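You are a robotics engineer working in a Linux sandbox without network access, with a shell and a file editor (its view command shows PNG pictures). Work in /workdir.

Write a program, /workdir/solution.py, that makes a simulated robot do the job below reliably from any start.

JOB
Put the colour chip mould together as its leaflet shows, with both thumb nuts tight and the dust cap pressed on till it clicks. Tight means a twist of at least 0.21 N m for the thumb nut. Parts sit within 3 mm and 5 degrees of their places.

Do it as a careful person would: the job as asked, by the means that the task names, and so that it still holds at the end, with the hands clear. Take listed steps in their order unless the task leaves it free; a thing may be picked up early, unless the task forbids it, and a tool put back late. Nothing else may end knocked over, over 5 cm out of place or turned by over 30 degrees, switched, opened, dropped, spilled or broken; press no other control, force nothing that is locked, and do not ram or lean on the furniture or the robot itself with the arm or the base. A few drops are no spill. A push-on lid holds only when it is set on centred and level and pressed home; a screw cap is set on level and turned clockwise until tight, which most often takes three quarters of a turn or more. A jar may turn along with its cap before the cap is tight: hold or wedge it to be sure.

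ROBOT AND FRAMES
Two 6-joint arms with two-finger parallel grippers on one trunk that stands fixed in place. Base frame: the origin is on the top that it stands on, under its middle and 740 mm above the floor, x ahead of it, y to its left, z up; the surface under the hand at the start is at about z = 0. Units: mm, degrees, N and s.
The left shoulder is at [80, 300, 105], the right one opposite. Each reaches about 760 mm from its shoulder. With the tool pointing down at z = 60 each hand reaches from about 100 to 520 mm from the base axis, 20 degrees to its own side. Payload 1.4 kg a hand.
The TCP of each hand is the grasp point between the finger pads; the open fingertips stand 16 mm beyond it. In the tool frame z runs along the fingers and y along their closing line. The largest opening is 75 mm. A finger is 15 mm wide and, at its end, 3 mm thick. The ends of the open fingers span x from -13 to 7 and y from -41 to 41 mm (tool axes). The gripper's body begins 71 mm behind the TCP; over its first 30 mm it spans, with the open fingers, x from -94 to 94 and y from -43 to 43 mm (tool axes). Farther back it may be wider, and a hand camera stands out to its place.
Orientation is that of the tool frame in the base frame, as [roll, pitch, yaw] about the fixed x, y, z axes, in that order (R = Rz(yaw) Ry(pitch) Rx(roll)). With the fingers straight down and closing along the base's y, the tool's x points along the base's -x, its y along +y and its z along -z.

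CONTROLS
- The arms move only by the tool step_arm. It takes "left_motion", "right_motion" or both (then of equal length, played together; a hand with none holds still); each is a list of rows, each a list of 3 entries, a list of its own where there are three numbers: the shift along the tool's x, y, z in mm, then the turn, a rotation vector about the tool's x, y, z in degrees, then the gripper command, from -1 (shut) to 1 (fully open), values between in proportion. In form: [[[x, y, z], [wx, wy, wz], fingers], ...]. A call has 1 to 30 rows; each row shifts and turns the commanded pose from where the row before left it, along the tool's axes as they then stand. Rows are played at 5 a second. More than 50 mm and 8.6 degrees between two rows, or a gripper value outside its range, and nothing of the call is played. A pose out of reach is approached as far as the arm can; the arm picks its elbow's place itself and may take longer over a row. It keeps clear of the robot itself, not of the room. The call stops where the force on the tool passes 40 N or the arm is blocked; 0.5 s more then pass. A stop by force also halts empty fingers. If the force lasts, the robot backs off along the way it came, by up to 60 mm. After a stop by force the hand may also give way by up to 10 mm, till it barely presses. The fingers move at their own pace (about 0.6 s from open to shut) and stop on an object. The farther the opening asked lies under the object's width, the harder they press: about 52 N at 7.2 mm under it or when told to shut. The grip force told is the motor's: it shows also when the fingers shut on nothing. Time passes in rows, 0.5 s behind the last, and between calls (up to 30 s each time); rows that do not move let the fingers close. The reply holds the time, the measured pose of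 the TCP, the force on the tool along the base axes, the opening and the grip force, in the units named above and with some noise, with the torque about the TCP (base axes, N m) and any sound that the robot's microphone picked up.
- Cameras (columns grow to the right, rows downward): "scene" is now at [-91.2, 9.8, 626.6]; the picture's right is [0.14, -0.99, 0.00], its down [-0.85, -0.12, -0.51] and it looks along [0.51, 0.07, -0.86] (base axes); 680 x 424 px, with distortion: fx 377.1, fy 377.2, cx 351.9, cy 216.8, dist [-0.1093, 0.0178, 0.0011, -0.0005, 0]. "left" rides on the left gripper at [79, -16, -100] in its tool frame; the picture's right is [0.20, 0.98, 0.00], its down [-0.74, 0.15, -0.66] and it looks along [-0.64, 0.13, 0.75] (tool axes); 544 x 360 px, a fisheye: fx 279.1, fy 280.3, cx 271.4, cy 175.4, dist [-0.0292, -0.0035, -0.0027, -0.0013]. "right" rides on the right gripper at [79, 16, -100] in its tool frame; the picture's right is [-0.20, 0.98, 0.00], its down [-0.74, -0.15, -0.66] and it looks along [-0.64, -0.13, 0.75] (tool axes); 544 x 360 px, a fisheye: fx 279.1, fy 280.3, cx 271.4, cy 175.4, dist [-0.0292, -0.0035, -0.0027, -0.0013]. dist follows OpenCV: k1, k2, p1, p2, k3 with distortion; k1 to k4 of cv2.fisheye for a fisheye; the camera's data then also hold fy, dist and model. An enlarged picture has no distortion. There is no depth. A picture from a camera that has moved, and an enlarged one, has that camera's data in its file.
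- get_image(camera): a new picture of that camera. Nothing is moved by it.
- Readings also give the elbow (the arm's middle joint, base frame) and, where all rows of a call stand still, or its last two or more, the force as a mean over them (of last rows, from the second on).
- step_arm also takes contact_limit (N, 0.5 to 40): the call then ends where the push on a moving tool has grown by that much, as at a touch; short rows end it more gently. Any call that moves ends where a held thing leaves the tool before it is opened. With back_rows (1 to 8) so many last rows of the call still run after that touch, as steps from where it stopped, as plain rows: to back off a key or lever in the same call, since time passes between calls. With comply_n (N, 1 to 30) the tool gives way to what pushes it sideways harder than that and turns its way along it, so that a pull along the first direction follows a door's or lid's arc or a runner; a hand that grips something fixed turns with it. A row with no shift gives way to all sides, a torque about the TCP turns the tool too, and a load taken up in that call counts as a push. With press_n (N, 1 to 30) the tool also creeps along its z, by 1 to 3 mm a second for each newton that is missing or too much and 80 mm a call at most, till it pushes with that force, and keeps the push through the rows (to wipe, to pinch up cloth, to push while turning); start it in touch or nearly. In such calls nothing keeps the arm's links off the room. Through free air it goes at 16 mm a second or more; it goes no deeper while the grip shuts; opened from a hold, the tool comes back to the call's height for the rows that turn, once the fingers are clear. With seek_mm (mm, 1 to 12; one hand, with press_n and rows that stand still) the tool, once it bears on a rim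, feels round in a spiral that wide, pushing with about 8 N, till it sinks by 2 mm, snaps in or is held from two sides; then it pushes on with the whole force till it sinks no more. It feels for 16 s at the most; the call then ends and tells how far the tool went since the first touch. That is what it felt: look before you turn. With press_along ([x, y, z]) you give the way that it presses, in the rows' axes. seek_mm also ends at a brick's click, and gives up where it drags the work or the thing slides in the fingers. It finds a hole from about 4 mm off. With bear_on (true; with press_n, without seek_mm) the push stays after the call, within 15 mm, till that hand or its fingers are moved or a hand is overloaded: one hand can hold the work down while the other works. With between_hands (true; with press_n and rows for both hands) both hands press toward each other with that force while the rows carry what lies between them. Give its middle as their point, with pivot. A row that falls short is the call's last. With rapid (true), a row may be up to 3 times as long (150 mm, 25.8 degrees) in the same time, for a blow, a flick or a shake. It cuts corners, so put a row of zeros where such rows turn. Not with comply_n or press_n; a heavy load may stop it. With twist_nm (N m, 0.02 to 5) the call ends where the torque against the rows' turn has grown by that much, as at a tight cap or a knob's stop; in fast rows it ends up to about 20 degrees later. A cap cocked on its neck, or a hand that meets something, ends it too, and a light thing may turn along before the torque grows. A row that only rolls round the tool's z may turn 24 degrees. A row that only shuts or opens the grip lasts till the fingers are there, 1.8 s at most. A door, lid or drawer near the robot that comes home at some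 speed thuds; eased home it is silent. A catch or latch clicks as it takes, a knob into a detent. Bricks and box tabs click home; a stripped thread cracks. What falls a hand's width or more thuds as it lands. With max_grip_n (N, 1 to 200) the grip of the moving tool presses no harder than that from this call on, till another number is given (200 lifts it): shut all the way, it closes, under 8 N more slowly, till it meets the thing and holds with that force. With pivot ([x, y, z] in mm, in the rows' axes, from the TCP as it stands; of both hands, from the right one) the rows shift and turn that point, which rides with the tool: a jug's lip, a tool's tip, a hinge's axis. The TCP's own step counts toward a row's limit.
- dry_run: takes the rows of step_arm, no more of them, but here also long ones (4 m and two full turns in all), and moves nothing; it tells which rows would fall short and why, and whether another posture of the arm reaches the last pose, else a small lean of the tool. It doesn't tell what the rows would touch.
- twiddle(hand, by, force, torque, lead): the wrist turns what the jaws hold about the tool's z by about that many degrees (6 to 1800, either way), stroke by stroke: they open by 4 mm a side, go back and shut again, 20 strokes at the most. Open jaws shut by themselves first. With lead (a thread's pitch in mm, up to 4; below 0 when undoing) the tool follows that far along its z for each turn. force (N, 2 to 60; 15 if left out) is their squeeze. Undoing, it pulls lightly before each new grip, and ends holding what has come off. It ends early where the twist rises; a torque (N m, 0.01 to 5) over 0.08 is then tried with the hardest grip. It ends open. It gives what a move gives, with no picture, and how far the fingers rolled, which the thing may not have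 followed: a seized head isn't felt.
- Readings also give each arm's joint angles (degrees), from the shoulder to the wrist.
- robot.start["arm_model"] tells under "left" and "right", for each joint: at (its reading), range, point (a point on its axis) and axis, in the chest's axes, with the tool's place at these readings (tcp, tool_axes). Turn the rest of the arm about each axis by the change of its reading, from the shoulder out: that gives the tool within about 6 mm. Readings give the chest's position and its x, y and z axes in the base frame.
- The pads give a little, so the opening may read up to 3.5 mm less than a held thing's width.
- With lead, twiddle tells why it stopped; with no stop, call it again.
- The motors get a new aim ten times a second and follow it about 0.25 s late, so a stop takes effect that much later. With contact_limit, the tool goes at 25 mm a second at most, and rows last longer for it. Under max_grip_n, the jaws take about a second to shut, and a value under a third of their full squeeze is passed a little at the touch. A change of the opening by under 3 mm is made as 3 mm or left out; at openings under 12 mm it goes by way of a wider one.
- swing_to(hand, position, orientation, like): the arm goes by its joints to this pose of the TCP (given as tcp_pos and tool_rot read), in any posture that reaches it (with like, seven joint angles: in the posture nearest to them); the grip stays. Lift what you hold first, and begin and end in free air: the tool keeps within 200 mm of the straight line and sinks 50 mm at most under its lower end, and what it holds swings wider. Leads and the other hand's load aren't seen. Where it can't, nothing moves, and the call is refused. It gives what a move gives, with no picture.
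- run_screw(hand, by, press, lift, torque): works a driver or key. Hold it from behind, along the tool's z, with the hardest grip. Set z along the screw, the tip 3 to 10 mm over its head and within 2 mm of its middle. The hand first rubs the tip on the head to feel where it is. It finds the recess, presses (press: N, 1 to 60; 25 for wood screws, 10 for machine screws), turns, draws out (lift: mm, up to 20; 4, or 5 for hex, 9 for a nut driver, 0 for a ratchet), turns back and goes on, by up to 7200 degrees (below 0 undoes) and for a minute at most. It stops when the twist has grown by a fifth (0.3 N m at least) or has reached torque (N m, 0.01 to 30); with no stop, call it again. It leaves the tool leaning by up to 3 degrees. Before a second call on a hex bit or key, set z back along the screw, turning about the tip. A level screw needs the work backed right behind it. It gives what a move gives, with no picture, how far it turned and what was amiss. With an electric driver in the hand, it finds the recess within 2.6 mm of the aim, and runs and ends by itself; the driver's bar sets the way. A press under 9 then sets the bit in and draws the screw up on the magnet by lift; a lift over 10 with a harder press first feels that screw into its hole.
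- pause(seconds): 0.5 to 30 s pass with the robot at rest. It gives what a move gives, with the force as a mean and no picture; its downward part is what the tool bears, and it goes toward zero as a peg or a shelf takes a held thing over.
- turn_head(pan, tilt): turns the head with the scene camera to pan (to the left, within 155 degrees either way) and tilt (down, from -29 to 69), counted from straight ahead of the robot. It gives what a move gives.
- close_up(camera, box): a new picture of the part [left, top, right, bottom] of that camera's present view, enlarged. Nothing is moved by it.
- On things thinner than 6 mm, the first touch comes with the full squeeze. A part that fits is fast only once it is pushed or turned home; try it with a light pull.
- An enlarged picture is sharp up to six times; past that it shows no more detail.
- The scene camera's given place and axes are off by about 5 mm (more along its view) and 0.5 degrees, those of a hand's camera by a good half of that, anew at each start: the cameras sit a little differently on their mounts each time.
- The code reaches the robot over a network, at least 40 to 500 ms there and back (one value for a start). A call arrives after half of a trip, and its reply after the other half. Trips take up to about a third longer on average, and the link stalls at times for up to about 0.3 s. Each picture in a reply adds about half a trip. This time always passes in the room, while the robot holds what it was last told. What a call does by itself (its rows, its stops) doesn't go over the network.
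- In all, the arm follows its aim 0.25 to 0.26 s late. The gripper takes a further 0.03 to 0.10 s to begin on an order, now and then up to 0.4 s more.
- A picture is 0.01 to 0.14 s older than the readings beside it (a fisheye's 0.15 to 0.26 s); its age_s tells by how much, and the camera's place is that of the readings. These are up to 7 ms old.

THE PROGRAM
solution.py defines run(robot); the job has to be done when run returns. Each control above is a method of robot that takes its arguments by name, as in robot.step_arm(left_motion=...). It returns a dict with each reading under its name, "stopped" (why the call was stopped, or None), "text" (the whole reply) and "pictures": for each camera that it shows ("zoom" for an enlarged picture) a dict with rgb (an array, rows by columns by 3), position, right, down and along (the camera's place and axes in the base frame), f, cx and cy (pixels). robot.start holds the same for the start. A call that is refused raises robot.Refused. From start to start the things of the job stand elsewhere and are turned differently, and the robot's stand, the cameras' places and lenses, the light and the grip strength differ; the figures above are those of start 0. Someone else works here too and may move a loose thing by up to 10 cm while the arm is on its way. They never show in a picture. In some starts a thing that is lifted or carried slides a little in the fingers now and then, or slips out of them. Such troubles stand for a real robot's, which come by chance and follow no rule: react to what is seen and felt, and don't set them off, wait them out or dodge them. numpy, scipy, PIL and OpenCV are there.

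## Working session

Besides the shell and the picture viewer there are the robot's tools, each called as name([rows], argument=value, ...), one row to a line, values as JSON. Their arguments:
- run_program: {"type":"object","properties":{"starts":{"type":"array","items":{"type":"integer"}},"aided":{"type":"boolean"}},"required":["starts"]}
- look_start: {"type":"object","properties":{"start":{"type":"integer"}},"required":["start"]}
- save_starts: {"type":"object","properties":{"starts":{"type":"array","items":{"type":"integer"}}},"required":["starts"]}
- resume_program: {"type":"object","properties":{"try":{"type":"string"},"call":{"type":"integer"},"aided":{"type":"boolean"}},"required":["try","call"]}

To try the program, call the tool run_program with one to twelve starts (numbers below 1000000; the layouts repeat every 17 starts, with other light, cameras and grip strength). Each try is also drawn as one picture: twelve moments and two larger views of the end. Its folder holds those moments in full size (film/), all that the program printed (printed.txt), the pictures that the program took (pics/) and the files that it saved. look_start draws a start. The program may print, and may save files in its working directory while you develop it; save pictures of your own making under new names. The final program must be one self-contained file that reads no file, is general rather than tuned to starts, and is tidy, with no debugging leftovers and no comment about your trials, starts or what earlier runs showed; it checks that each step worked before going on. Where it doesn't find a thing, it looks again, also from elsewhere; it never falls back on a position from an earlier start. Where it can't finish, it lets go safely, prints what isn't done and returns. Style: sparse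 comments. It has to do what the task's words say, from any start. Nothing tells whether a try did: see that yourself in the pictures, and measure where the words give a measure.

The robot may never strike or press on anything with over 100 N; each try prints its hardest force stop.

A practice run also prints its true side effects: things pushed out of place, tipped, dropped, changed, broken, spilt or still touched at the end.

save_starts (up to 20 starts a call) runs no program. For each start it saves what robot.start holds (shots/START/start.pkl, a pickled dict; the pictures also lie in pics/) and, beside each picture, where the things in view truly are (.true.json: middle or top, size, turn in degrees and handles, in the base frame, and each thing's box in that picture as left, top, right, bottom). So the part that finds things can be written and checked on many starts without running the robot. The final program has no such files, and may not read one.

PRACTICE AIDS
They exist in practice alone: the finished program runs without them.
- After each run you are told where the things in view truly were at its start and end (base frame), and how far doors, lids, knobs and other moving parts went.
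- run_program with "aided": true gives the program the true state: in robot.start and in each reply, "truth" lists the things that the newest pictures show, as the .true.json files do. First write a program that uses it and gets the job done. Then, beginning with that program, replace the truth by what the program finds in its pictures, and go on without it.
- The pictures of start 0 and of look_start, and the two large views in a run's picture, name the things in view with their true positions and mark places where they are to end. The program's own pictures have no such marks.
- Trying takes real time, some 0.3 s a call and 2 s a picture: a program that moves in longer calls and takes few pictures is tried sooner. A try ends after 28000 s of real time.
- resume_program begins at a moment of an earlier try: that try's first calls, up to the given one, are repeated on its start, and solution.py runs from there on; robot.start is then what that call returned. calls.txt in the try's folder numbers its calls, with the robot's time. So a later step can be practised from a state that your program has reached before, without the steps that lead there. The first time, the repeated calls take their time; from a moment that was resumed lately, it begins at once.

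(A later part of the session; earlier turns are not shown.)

View /workdir/v/scenes0.png

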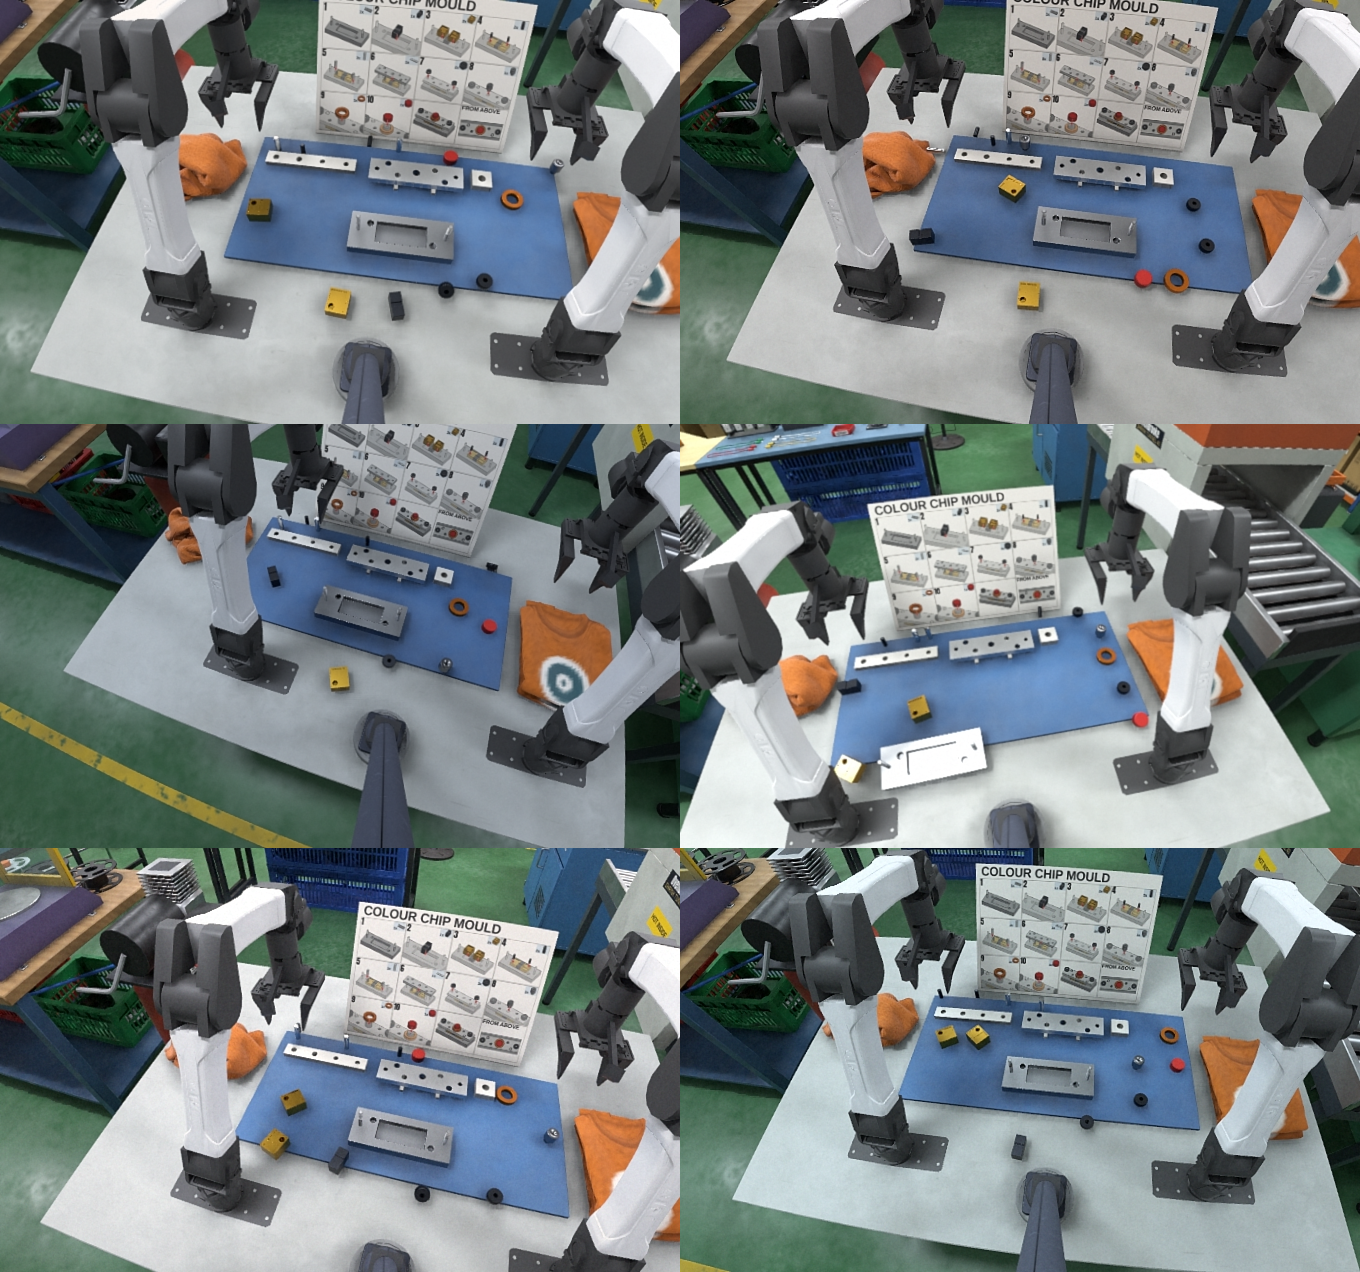

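View /workdir/v/scenes6.png

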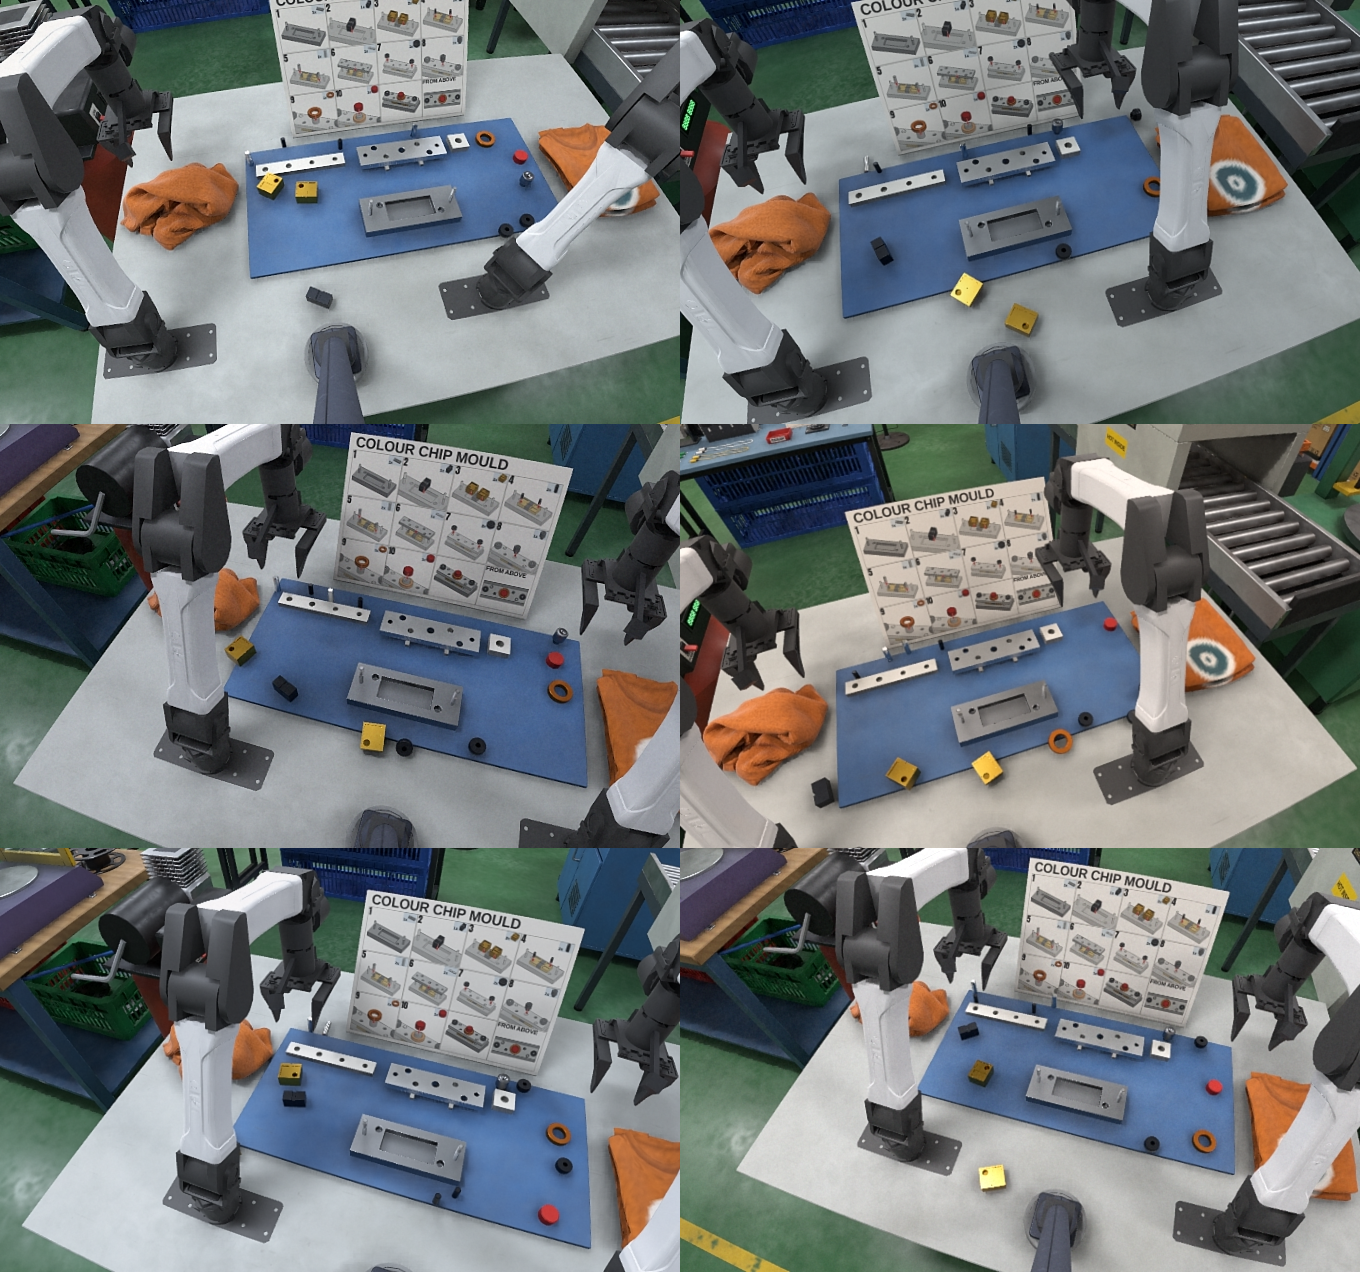

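View /workdir/v/scenes12.png

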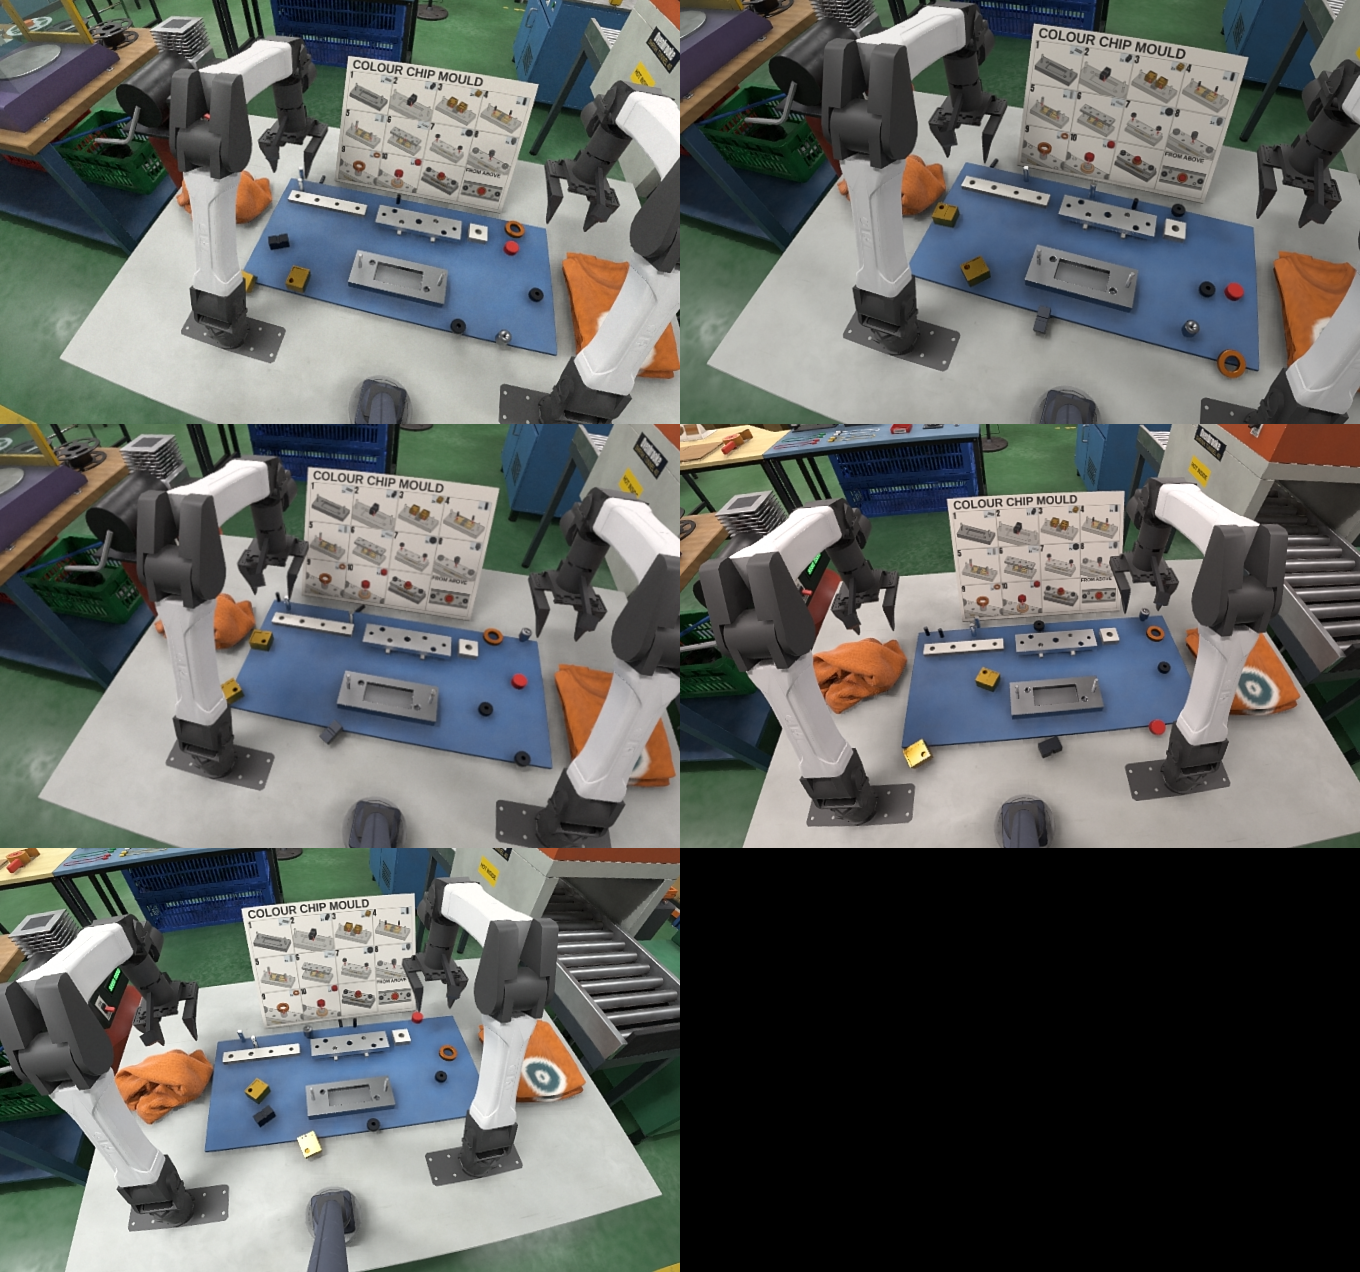

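```bash
cd /workdir; cat > solution.py <<'EOF'
import numpy as np
from PIL import Image
def run(robot):
    r = robot.turn_head(pan=-3, tilt=40)
    print(r['text'])
    print(list(r['pictures'].keys()))
    r = robot.get_image(camera='scene')
    p = r['pictures']['scene']
    Image.fromarray(p['rgb']).save('scene.png')
    def proj(P):
        d = np.array(P)-p['position']
        x,y,z = d@p['right'], d@p['down'], d@p['along']
        x/=z;y/=z;r2=x*x+y*y;k=1+p['dist'][0]*r2+p['dist'][1]*r2*r2
        return p['cx']+p['f']*x*k, p['cy']+p['f']*y*k
    a = proj([590,15+210,265]); b = proj([495,15-210,0])
    print(a,b)
    L,T,R,B = a[0]-10,a[1]-10,b[0]+30,b[1]+10
    r = robot.close_up(camera='scene', box=[int(L),int(T),int(R),int(B)])
    print(r['text'])
    z=r['pictures']['zoom']; print({k:v for k,v in z.items() if k!='rgb'}, z['rgb'].shape)
    for i in range(3):
        for j in range(2):
            box=[int(L+(R-L)*j/2-5),int(T+(B-T)*(i/3)-3),int(L+(R-L)*(j+1)/2+5),int(T+(B-T)*(i+1)/3+12)]
            r = robot.close_up(camera='scene', box=box)
            z=r['pictures']['zoom']; print(box,{k:v for k,v in z.items() if k!='rgb'}, z['rgb'].shape)
EOF
```

```text
(no output)
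```

run_program(starts=[5], aided=true)

```text
start 5: the program ran to its end; ended at 3 s after 9 calls; force stops 0; side effects: none; picture: runs/002_start5/film.png
truly, at the start (base frame, mm): mould bolster middle [245.0, 15.0, 42.0], turned -90.0 degrees; cavity insert middle [325.0, 260.0, 21.0], turned 32.0 degrees; guide pin middle [438.0, 51.0, 29.0], turned -82.0 degrees; core pin middle [457.0, 313.0, 23.0], turned 85.0 degrees; cavity insert middle [331.0, 187.0, 21.0], turned -41.0 degrees; guide pin middle [450.0, 135.0, 29.0], turned -58.0 degrees; core pin middle [471.0, 221.0, 15.0], turned 32.0 degrees; runner block middle [89.0, 58.0, 13.0], turned -96.0 degrees; top plate middle [390.0, -5.0, 23.0], turned -90.0 degrees; sprue bush middle [299.0, -175.0, 25.0], turned -95.0 degrees; locating ring middle [394.0, -260.0, 14.0], turned -96.0 degrees; dust cap middle [311.0, -269.0, 16.0], turned -100.0 degrees; thumb nut middle [156.0, -70.0, 10.0], turned -94.0 degrees; thumb nut middle [213.0, -179.0, 17.0], turned -178.0 degrees; orange t-shirt middle [353.0, 464.0, 32.0], its own corners (two of the hem, then the upper outer ends) [[393.0, 417.0, 2.0], [353.0, 481.0, 1.0], [372.0, 575.0, 7.0], [422.0, 495.0, 13.0]], the middle of its top edge [374.0, 584.0, 4.0], 19% lying open; folded orange t-shirt middle [281.0, -428.0, 31.0], turned -89.0 degrees
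truly, at the end (base frame, mm): mould bolster middle [245.0, 15.0, 42.0], turned -90.0 degrees; cavity insert middle [325.0, 260.0, 21.0], turned 32.0 degrees; guide pin middle [438.0, 51.0, 29.0], turned -82.0 degrees; core pin middle [457.0, 313.0, 23.0], turned 85.0 degrees; cavity insert middle [331.0, 187.0, 21.0], turned -41.0 degrees; guide pin middle [450.0, 135.0, 29.0], turned -58.0 degrees; core pin middle [471.0, 221.0, 15.0], turned 32.0 degrees; runner block middle [89.0, 58.0, 13.0], turned -96.0 degrees; top plate middle [390.0, -5.0, 23.0], turned -90.0 degrees; sprue bush middle [299.0, -175.0, 25.0], turned -95.0 degrees; locating ring middle [394.0, -260.0, 14.0], turned -96.0 degrees; dust cap middle [311.0, -269.0, 16.0], turned -100.0 degrees; thumb nut middle [156.0, -70.0, 10.0], turned -94.0 degrees; thumb nut middle [213.0, -179.0, 17.0], turned -178.0 degrees; orange t-shirt middle [353.0, 464.0, 32.0], its own corners (two of the hem, then the upper outer ends) [[393.0, 417.0, 2.0], [353.0, 481.0, 1.0], [372.0, 575.0, 7.0], [422.0, 495.0, 13.0]], the middle of its top edge [374.0, 584.0, 4.0], 19% lying open; folded orange t-shirt middle [281.0, -428.0, 31.0], turned -89.0 degrees
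.0, 76.1, 79.3, 89.6, 0.5]
left_elbow: [194.0, 299.0, 342.9]
right_tcp_pos: [397.8, -295.9, 119.7]
right_tool_rot: [179.6, -1.9, -180.0]
right_contact_force: [0.1, -0.7, 0.4]
right_ft_torque: [0.0, 0.01, 0.01]
right_opening: 75.0
right_grasp_force: 0.2
right_joint angles: [0.4, 26.6, 0.0, 73.3, 82.1, 89.6, 0.5]
right_elbow: [197.9, -298.9, 341.0]
chest position: [-0.1, 0.0, 104.9]
chest axes: [[1.0, 0.0, 0.0], [0.0, 1.0, 0.0], [0.0, 0.0, 1.0]]
head pan, tilt: [-3.1, 40.1]
[]
(np.float64(238.60674918022238), np.float64(164.96371203623764)) (np.float64(411.723645937983), np.float64(264.8400957740029))
3.14 times; it has an f, cx and cy of its own
{'position': array([-72.4,  -4.7, 652.9]), 'right': array([-0.0534, -0.9986,  0.    ]), 'down': array([-0.6429,  0.0344, -0.7652]), 'along': array([ 0.7641, -0.0409, -0.6438]), 'f': 1018.6, 'cx': 396.8, 'cy': 220.9, 'age_s': 0.019} (423, 680, 3)
[223, 151, 340, 206] {'position': array([-72.4,  -4.7, 652.9]), 'right': array([-0.0534, -0.9986,  0.    ]), 'down': array([-0.6429,  0.0344, -0.7652]), 'along': array([ 0.7641, -0.0409, -0.6438]), 'f': 1842.2, 'cx': 747.3, 'cy': 433.1, 'age_s': 0.036} (423, 680, 3)
[330, 151, 446, 206] {'position': array([-72.4,  -4.7, 652.9]), 'right': array([-0.0534, -0.9986,  0.    ]), 'down': array([-0.6429,  0.0344, -0.7652]), 'along': array([ 0.7641, -0.0409, -0.6438]), 'f': 1879.5, 'cx': 127.1, 'cy': 436.1, 'age_s': 0.043} (423, 680, 3)
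[223, 191, 340, 246] {'position': array([-72.4,  -4.7, 652.9]), 'right': array([-0.0534, -0.9986,  0.    ]), 'down': array([-0.6429,  0.0344, -0.7652]), 'along': array([ 0.7641, -0.0409, -0.6438]), 'f': 1849.8, 'cx': 747.6, 'cy': 202.0, 'age_s': 0.026} (423, 680, 3)
[330, 191, 446, 246] {'position': array([-72.4,  -4.7, 652.9]), 'right': array([-0.0534, -0.9986,  0.    ]), 'down': array([-0.6429,  0.0344, -0.7652]), 'along': array([ 0.7641, -0.0409, -0.6438]), 'f': 1885.8, 'cx': 127.5, 'cy': 201.8, 'age_s': 0.043} (423, 680, 3)
[223, 231, 340, 286] {'position': array([-72.4,  -4.7, 652.9]), 'right': array([-0.0534, -0.9986,  0.    ]), 'down': array([-0.6429,  0.0344, -0.7652]), 'along': array([ 0.7641, -0.0409, -0.6438]), 'f': 1842.2, 'cx': 747.3, 'cy': -29.0, 'age_s': 0.05} (423, 680, 3)
[330, 231, 446, 286] {'position': array([-72.4,  -4.7, 652.9]), 'right': array([-0.0534, -0.9986,  0.    ]), 'down': array([-0.6429,  0.0344, -0.7652]), 'along': array([ 0.7641, -0.0409, -0.6438]), 'f': 1879.5, 'cx': 127.1, 'cy': -32.4, 'age_s': 0.044} (423, 680, 3)
```

```bash
cd /workdir; ls -R runs/002_start5 | head -50; cat runs/002_start5/calls.txt; python3 -c "
from PIL import Image
import glob
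fs=sorted(glob.glob('runs/002_start5/pics/*zoom*.png'))
print(fs)
W=Image.new('RGB',(1360,423*3))
for i,f in enumerate(fs[1:]): W.paste(Image.open(f),((i%2)*680,(i//2)*423))
W.save('v/leaf.png')
"
```

```text
runs/002_start5:
calls.txt
film
film.png
pics
printed.txt
scene.png
solution.py

runs/002_start5/film:
00_0s.png
01_0s.png
02_0s.png
03_1s.png
04_1s.png
05_1s.png
06_1s.png
07_1s.png
08_1s.png
09_3s.png
10_3s.png
11_3s.png

runs/002_start5/pics:
000_left.json
000_left.png
000_right.json
000_right.png
000_scene.json
000_scene.png
002_scene.json
002_scene.png
003_zoom.json
003_zoom.png
004_zoom.json
004_zoom.png
005_zoom.json
005_zoom.png
006_zoom.json
006_zoom.png
007_zoom.json
007_zoom.png
008_zoom.json
008_zoom.png
009_zoom.json
009_zoom.png
1 1.3 s turn_head
2 1.4 s get_image
3 1.7 s close_up
4 1.8 s close_up
5 2.0 s close_up
6 2.1 s close_up
7 2.3 s close_up
8 2.4 s close_up
9 2.6 s close_up
['runs/002_start5/pics/003_zoom.png', 'runs/002_start5/pics/004_zoom.png', 'runs/002_start5/pics/005_zoom.png', 'runs/002_start5/pics/006_zoom.png', 'runs/002_start5/pics/007_zoom.png', 'runs/002_start5/pics/008_zoom.png', 'runs/002_start5/pics/009_zoom.png']
```

View /workdir/v/leaf.png

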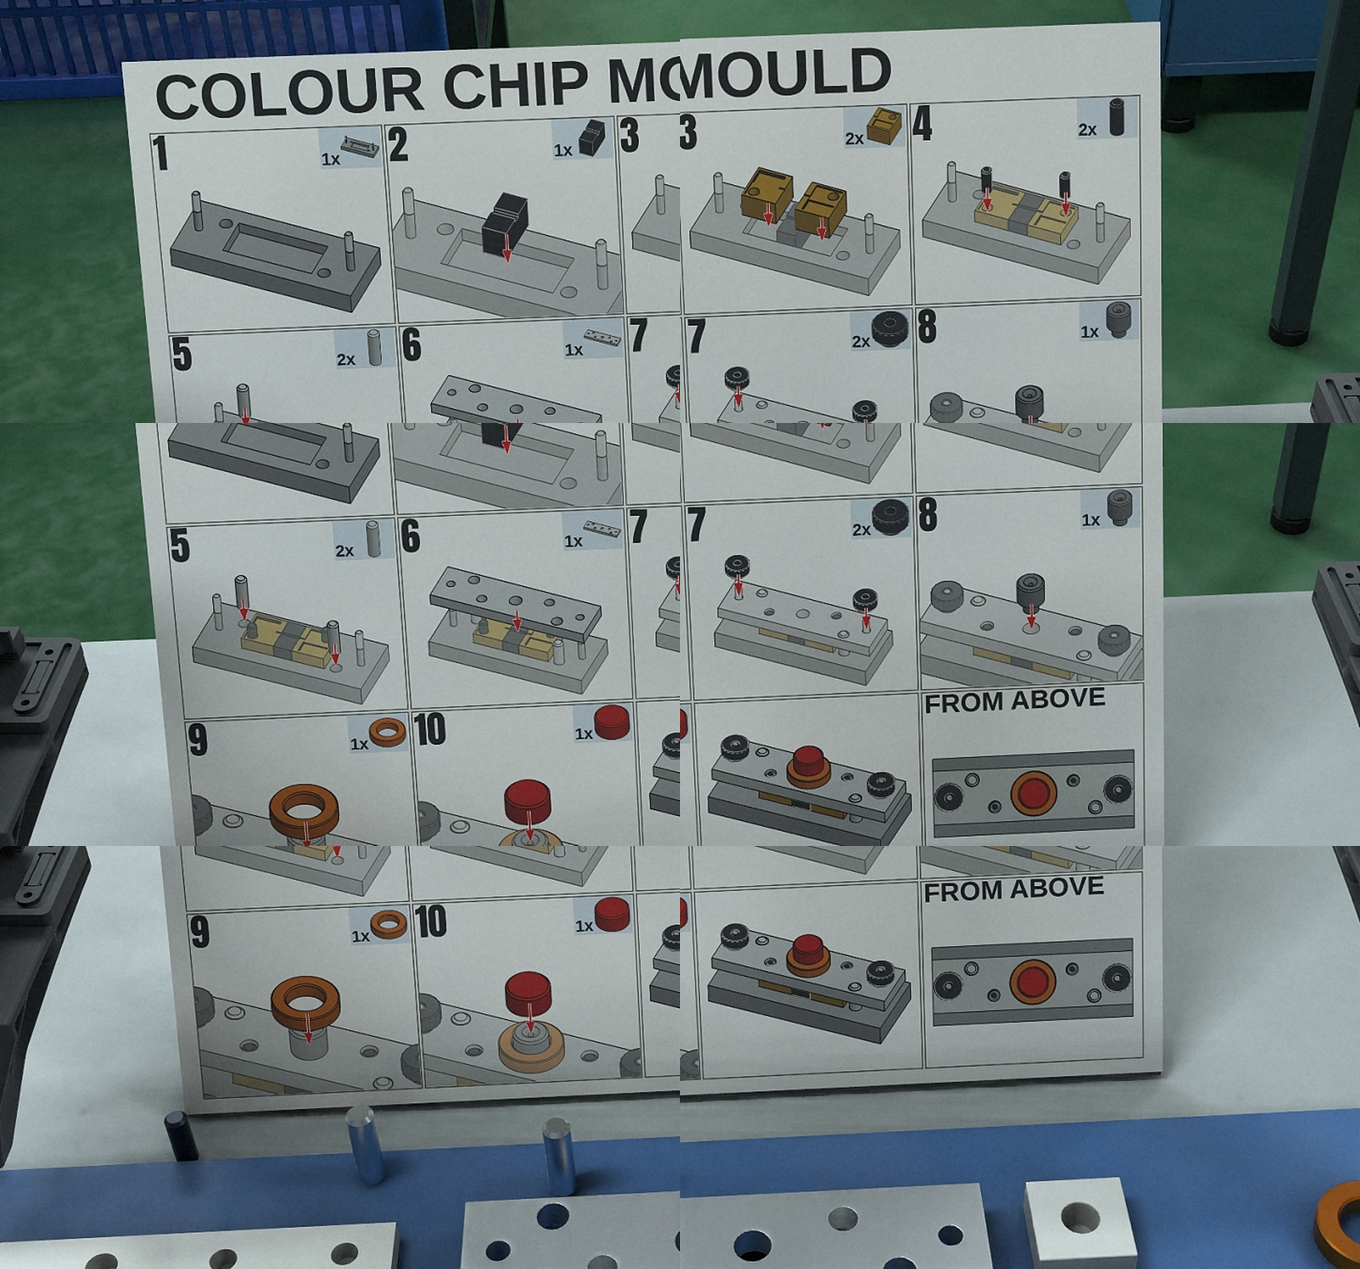

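View /workdir/runs/002_start5/film.png

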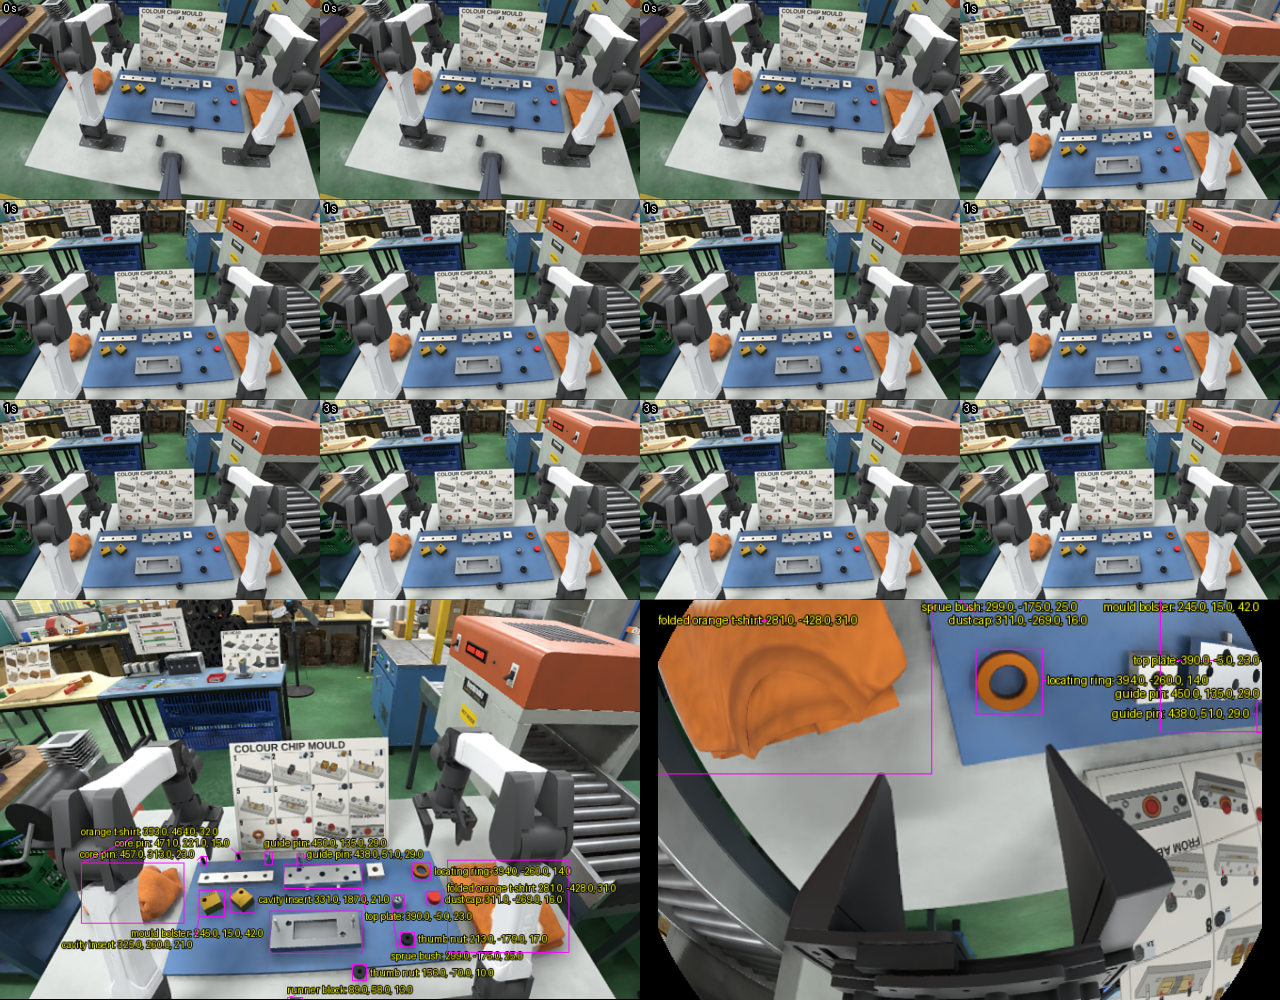

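```bash
cd /workdir; cat > solution.py <<'EOF'
import numpy as np
from PIL import Image
def run(robot):
    r = robot.turn_head(pan=-3, tilt=50)
    r = robot.get_image(camera='scene')
    p = r['pictures']['scene']
    def proj(P):
        d = np.array(P)-p['position']
        x,y,z = d@p['right'], d@p['down'], d@p['along']
        x/=z;y/=z;r2=x*x+y*y;k=1+p['dist'][0]*r2+p['dist'][1]*r2*r2
        return p['cx']+p['f']*x*k, p['cy']+p['f']*y*k
    print(r['truth'])
    pts=[[245,15,30],[390,-5,20],[330,220,20],[89,58,13],[305,-220,20],[450,100,20],[180,-120,10],[390,200,10],[560,-50,200],[560,120,200],[535,-100,120],[535,100,120],[510,-120,50],[510,120,50]]
    for P in pts:
        u,v=proj(P)
        w=58 if P[0]<500 else 45
        r = robot.close_up(camera='scene', box=[int(u-w),int(v-w*.62),int(u+w),int(v+w*.62)])
        print(r['text'])
EOF
```

```text
(no output)
```

run_program(starts=[5], aided=true)

```text
start 5: the program ran to its end; ended at 4 s after 16 calls; force stops 0; side effects: none; picture: runs/003_start5/film.png
truly, at the start (base frame, mm): mould bolster middle [245.0, 15.0, 42.0], turned -90.0 degrees; cavity insert middle [325.0, 260.0, 21.0], turned 32.0 degrees; guide pin middle [438.0, 51.0, 29.0], turned -82.0 degrees; core pin middle [457.0, 313.0, 23.0], turned 85.0 degrees; cavity insert middle [331.0, 187.0, 21.0], turned -41.0 degrees; guide pin middle [450.0, 135.0, 29.0], turned -58.0 degrees; core pin middle [471.0, 221.0, 15.0], turned 32.0 degrees; runner block middle [89.0, 58.0, 13.0], turned -96.0 degrees; top plate middle [390.0, -5.0, 23.0], turned -90.0 degrees; sprue bush middle [299.0, -175.0, 25.0], turned -95.0 degrees; locating ring middle [394.0, -260.0, 14.0], turned -96.0 degrees; dust cap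 middle [311.0, -269.0, 16.0], turned -100.0 degrees; thumb nut middle [156.0, -70.0, 10.0], turned -94.0 degrees; thumb nut middle [213.0, -179.0, 17.0], turned -178.0 degrees; orange t-shirt middle [353.0, 464.0, 32.0], its own corners (two of the hem, then the upper outer ends) [[393.0, 417.0, 2.0], [353.0, 481.0, 1.0], [372.0, 575.0, 7.0], [422.0, 495.0, 13.0]], the middle of its top edge [374.0, 584.0, 4.0], 19% lying open; folded orange t-shirt middle [281.0, -428.0, 31.0], turned -89.0 degrees
truly, at the end (base frame, mm): mould bolster middle [245.0, 15.0, 42.0], turned -90.0 degrees; cavity insert middle [325.0, 260.0, 21.0], turned 32.0 degrees; guide pin middle [438.0, 51.0, 29.0], turned -82.0 degrees; core pin middle [457.0, 313.0, 23.0], turned 85.0 degrees; cavity insert middle [331.0, 187.0, 21.0], turned -41.0 degrees; guide pin middle [450.0, 135.0, 29.0], turned -58.0 degrees; core pin middle [471.0, 221.0, 15.0], turned 32.0 degrees; runner block middle [89.0, 58.0, 13.0], turned -96.0 degrees; top plate middle [390.0, -5.0, 23.0], turned -90.0 degrees; sprue bush middle [299.0, -175.0, 25.0], turned -95.0 degrees; locating ring middle [394.0, -260.0, 14.0], turned -96.0 degrees; dust cap middle [311.0, -269.0, 16.0], turned -100.0 degrees; thumb nut middle [156.0, -70.0, 10.0], turned -94.0 degrees; thumb nut middle [213.0, -179.0, 17.0], turned -178.0 degrees; orange t-shirt middle [353.0, 464.0, 32.0], its own corners (two of the hem, then the upper outer ends) [[393.0, 417.0, 2.0], [353.0, 481.0, 1.0], [372.0, 575.0, 7.0], [422.0, 495.0, 13.0]], the middle of its top edge [374.0, 584.0, 4.0], 19% lying open; folded orange t-shirt middle [281.0, -428.0, 31.0], turned -89.0 degrees
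: [8.0, 37.0]}, {'name': 'cavity insert', 'centre': [331.0, 187.0, 21.0], 'size': [36.0, 42.0, 26.0], 'yaw': -41.0, 'tilt': 0, 'foot_top_z': [8.0, 34.0]}, {'name': 'guide pin', 'centre': [450.0, 135.0, 29.0], 'size': [12.0, 12.0, 42.0], 'yaw': -58.0, 'tilt': 0, 'foot_top_z': [8.0, 50.0]}, {'name': 'core pin', 'centre': [471.0, 221.0, 15.0], 'size': [10.0, 10.0, 29.0], 'yaw': 32.0, 'tilt': 0, 'foot_top_z': [0.0, 29.0]}, {'name': 'runner block', 'centre': [89.0, 58.0, 13.0], 'size': [20.0, 42.0, 26.0], 'yaw': -96.0, 'tilt': 0, 'foot_top_z': [0.0, 26.0]}, {'name': 'top plate', 'centre': [390.0, -5.0, 23.0], 'size': [190.0, 52.0, 14.0], 'yaw': -90.0, 'tilt': 0, 'foot_top_z': [16.0, 30.0]}, {'name': 'sprue bush', 'centre': [299.0, -175.0, 25.0], 'size': [24.0, 24.0, 34.0], 'yaw': -95.0, 'tilt': 0, 'foot_top_z': [8.0, 42.0]}, {'name': 'locating ring', 'centre': [394.0, -260.0, 14.0], 'size': [44.0, 44.0, 11.0], 'yaw': -96.0, 'tilt': 0, 'foot_top_z': [8.0, 19.0]}, {'name': 'dust cap', 'centre': [311.0, -269.0, 16.0], 'size': [30.0, 30.0, 16.0], 'yaw': -100.0, 'tilt': 0, 'foot_top_z': [8.0, 24.0]}, {'name': 'thumb nut', 'centre': [156.0, -70.0, 10.0], 'size': [28.0, 28.0, 18.0], 'yaw': -94.0, 'tilt': 7, 'foot_top_z': [-1.0, 21.0]}, {'name': 'thumb nut', 'centre': [213.0, -179.0, 17.0], 'size': [28.0, 28.0, 18.0], 'yaw': -178.0, 'tilt': 0, 'foot_top_z': [8.0, 26.0]}, {'name': 'orange t-shirt', 'centre': [353.0, 464.0, 32.0], 'corners': [[438.0, 384.0, 14.0], [361.0, 597.0, 6.0], [255.0, 498.0, 2.0], [298.0, 374.0, 33.0]], 'top_z': 86.0, 'own_corners': [[393.0, 417.0, 2.0], [353.0, 481.0, 1.0], [372.0, 575.0, 7.0], [422.0, 495.0, 13.0]], 'lies_open': 0.19, 'neck': [374.0, 584.0, 4.0]}, {'name': 'folded orange t-shirt', 'centre': [281.0, -428.0, 31.0], 'size': [215.0, 244.0, 21.0],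 'yaw': -89.0, 'tilt': 0, 'foot_top_z': [21.0, 41.0]}]
5.76 times; it has an f, cx and cy of its own
5.83 times; it has an f, cx and cy of its own
5.59 times; it has an f, cx and cy of its own
5.37 times; it has an f, cx and cy of its own
5.66 times; it has an f, cx and cy of its own
5.78 times; it has an f, cx and cy of its own
5.58 times; it has an f, cx and cy of its own
5.66 times; it has an f, cx and cy of its own
7.42 times; it has an f, cx and cy of its own
7.15 times; it has an f, cx and cy of its own
7.41 times; it has an f, cx and cy of its own
7.35 times; it has an f, cx and cy of its own
7.47 times; it has an f, cx and cy of its own
7.42 times; it has an f, cx and cy of its own
```

```bash
cd /workdir; cat > mont.py <<'EOF'
import sys
from PIL import Image
out=sys.argv[1]; cols=int(sys.argv[2]); scale=float(sys.argv[3]); fs=sys.argv[4:]
ims=[Image.open(f).convert('RGB') for f in fs]
ims=[im.resize((int(im.width*scale),int(im.height*scale)),Image.LANCZOS) for im in ims]
w=max(i.width for i in ims);h=max(i.height for i in ims)
W=Image.new('RGB',(w*cols,h*((len(ims)+cols-1)//cols)))
for i,im in enumerate(ims): W.paste(im,((i%cols)*w,(i//cols)*h))
W.save(out)
EOF
P=runs/003_start5/pics; python3 mont.py v/a.png 2 1 $P/00[3-9]_zoom.png $P/010_zoom.png;  python3 mont.py v/b.png 2 1 $P/01[1-6]_zoom.png
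```

```text
(no output)
```

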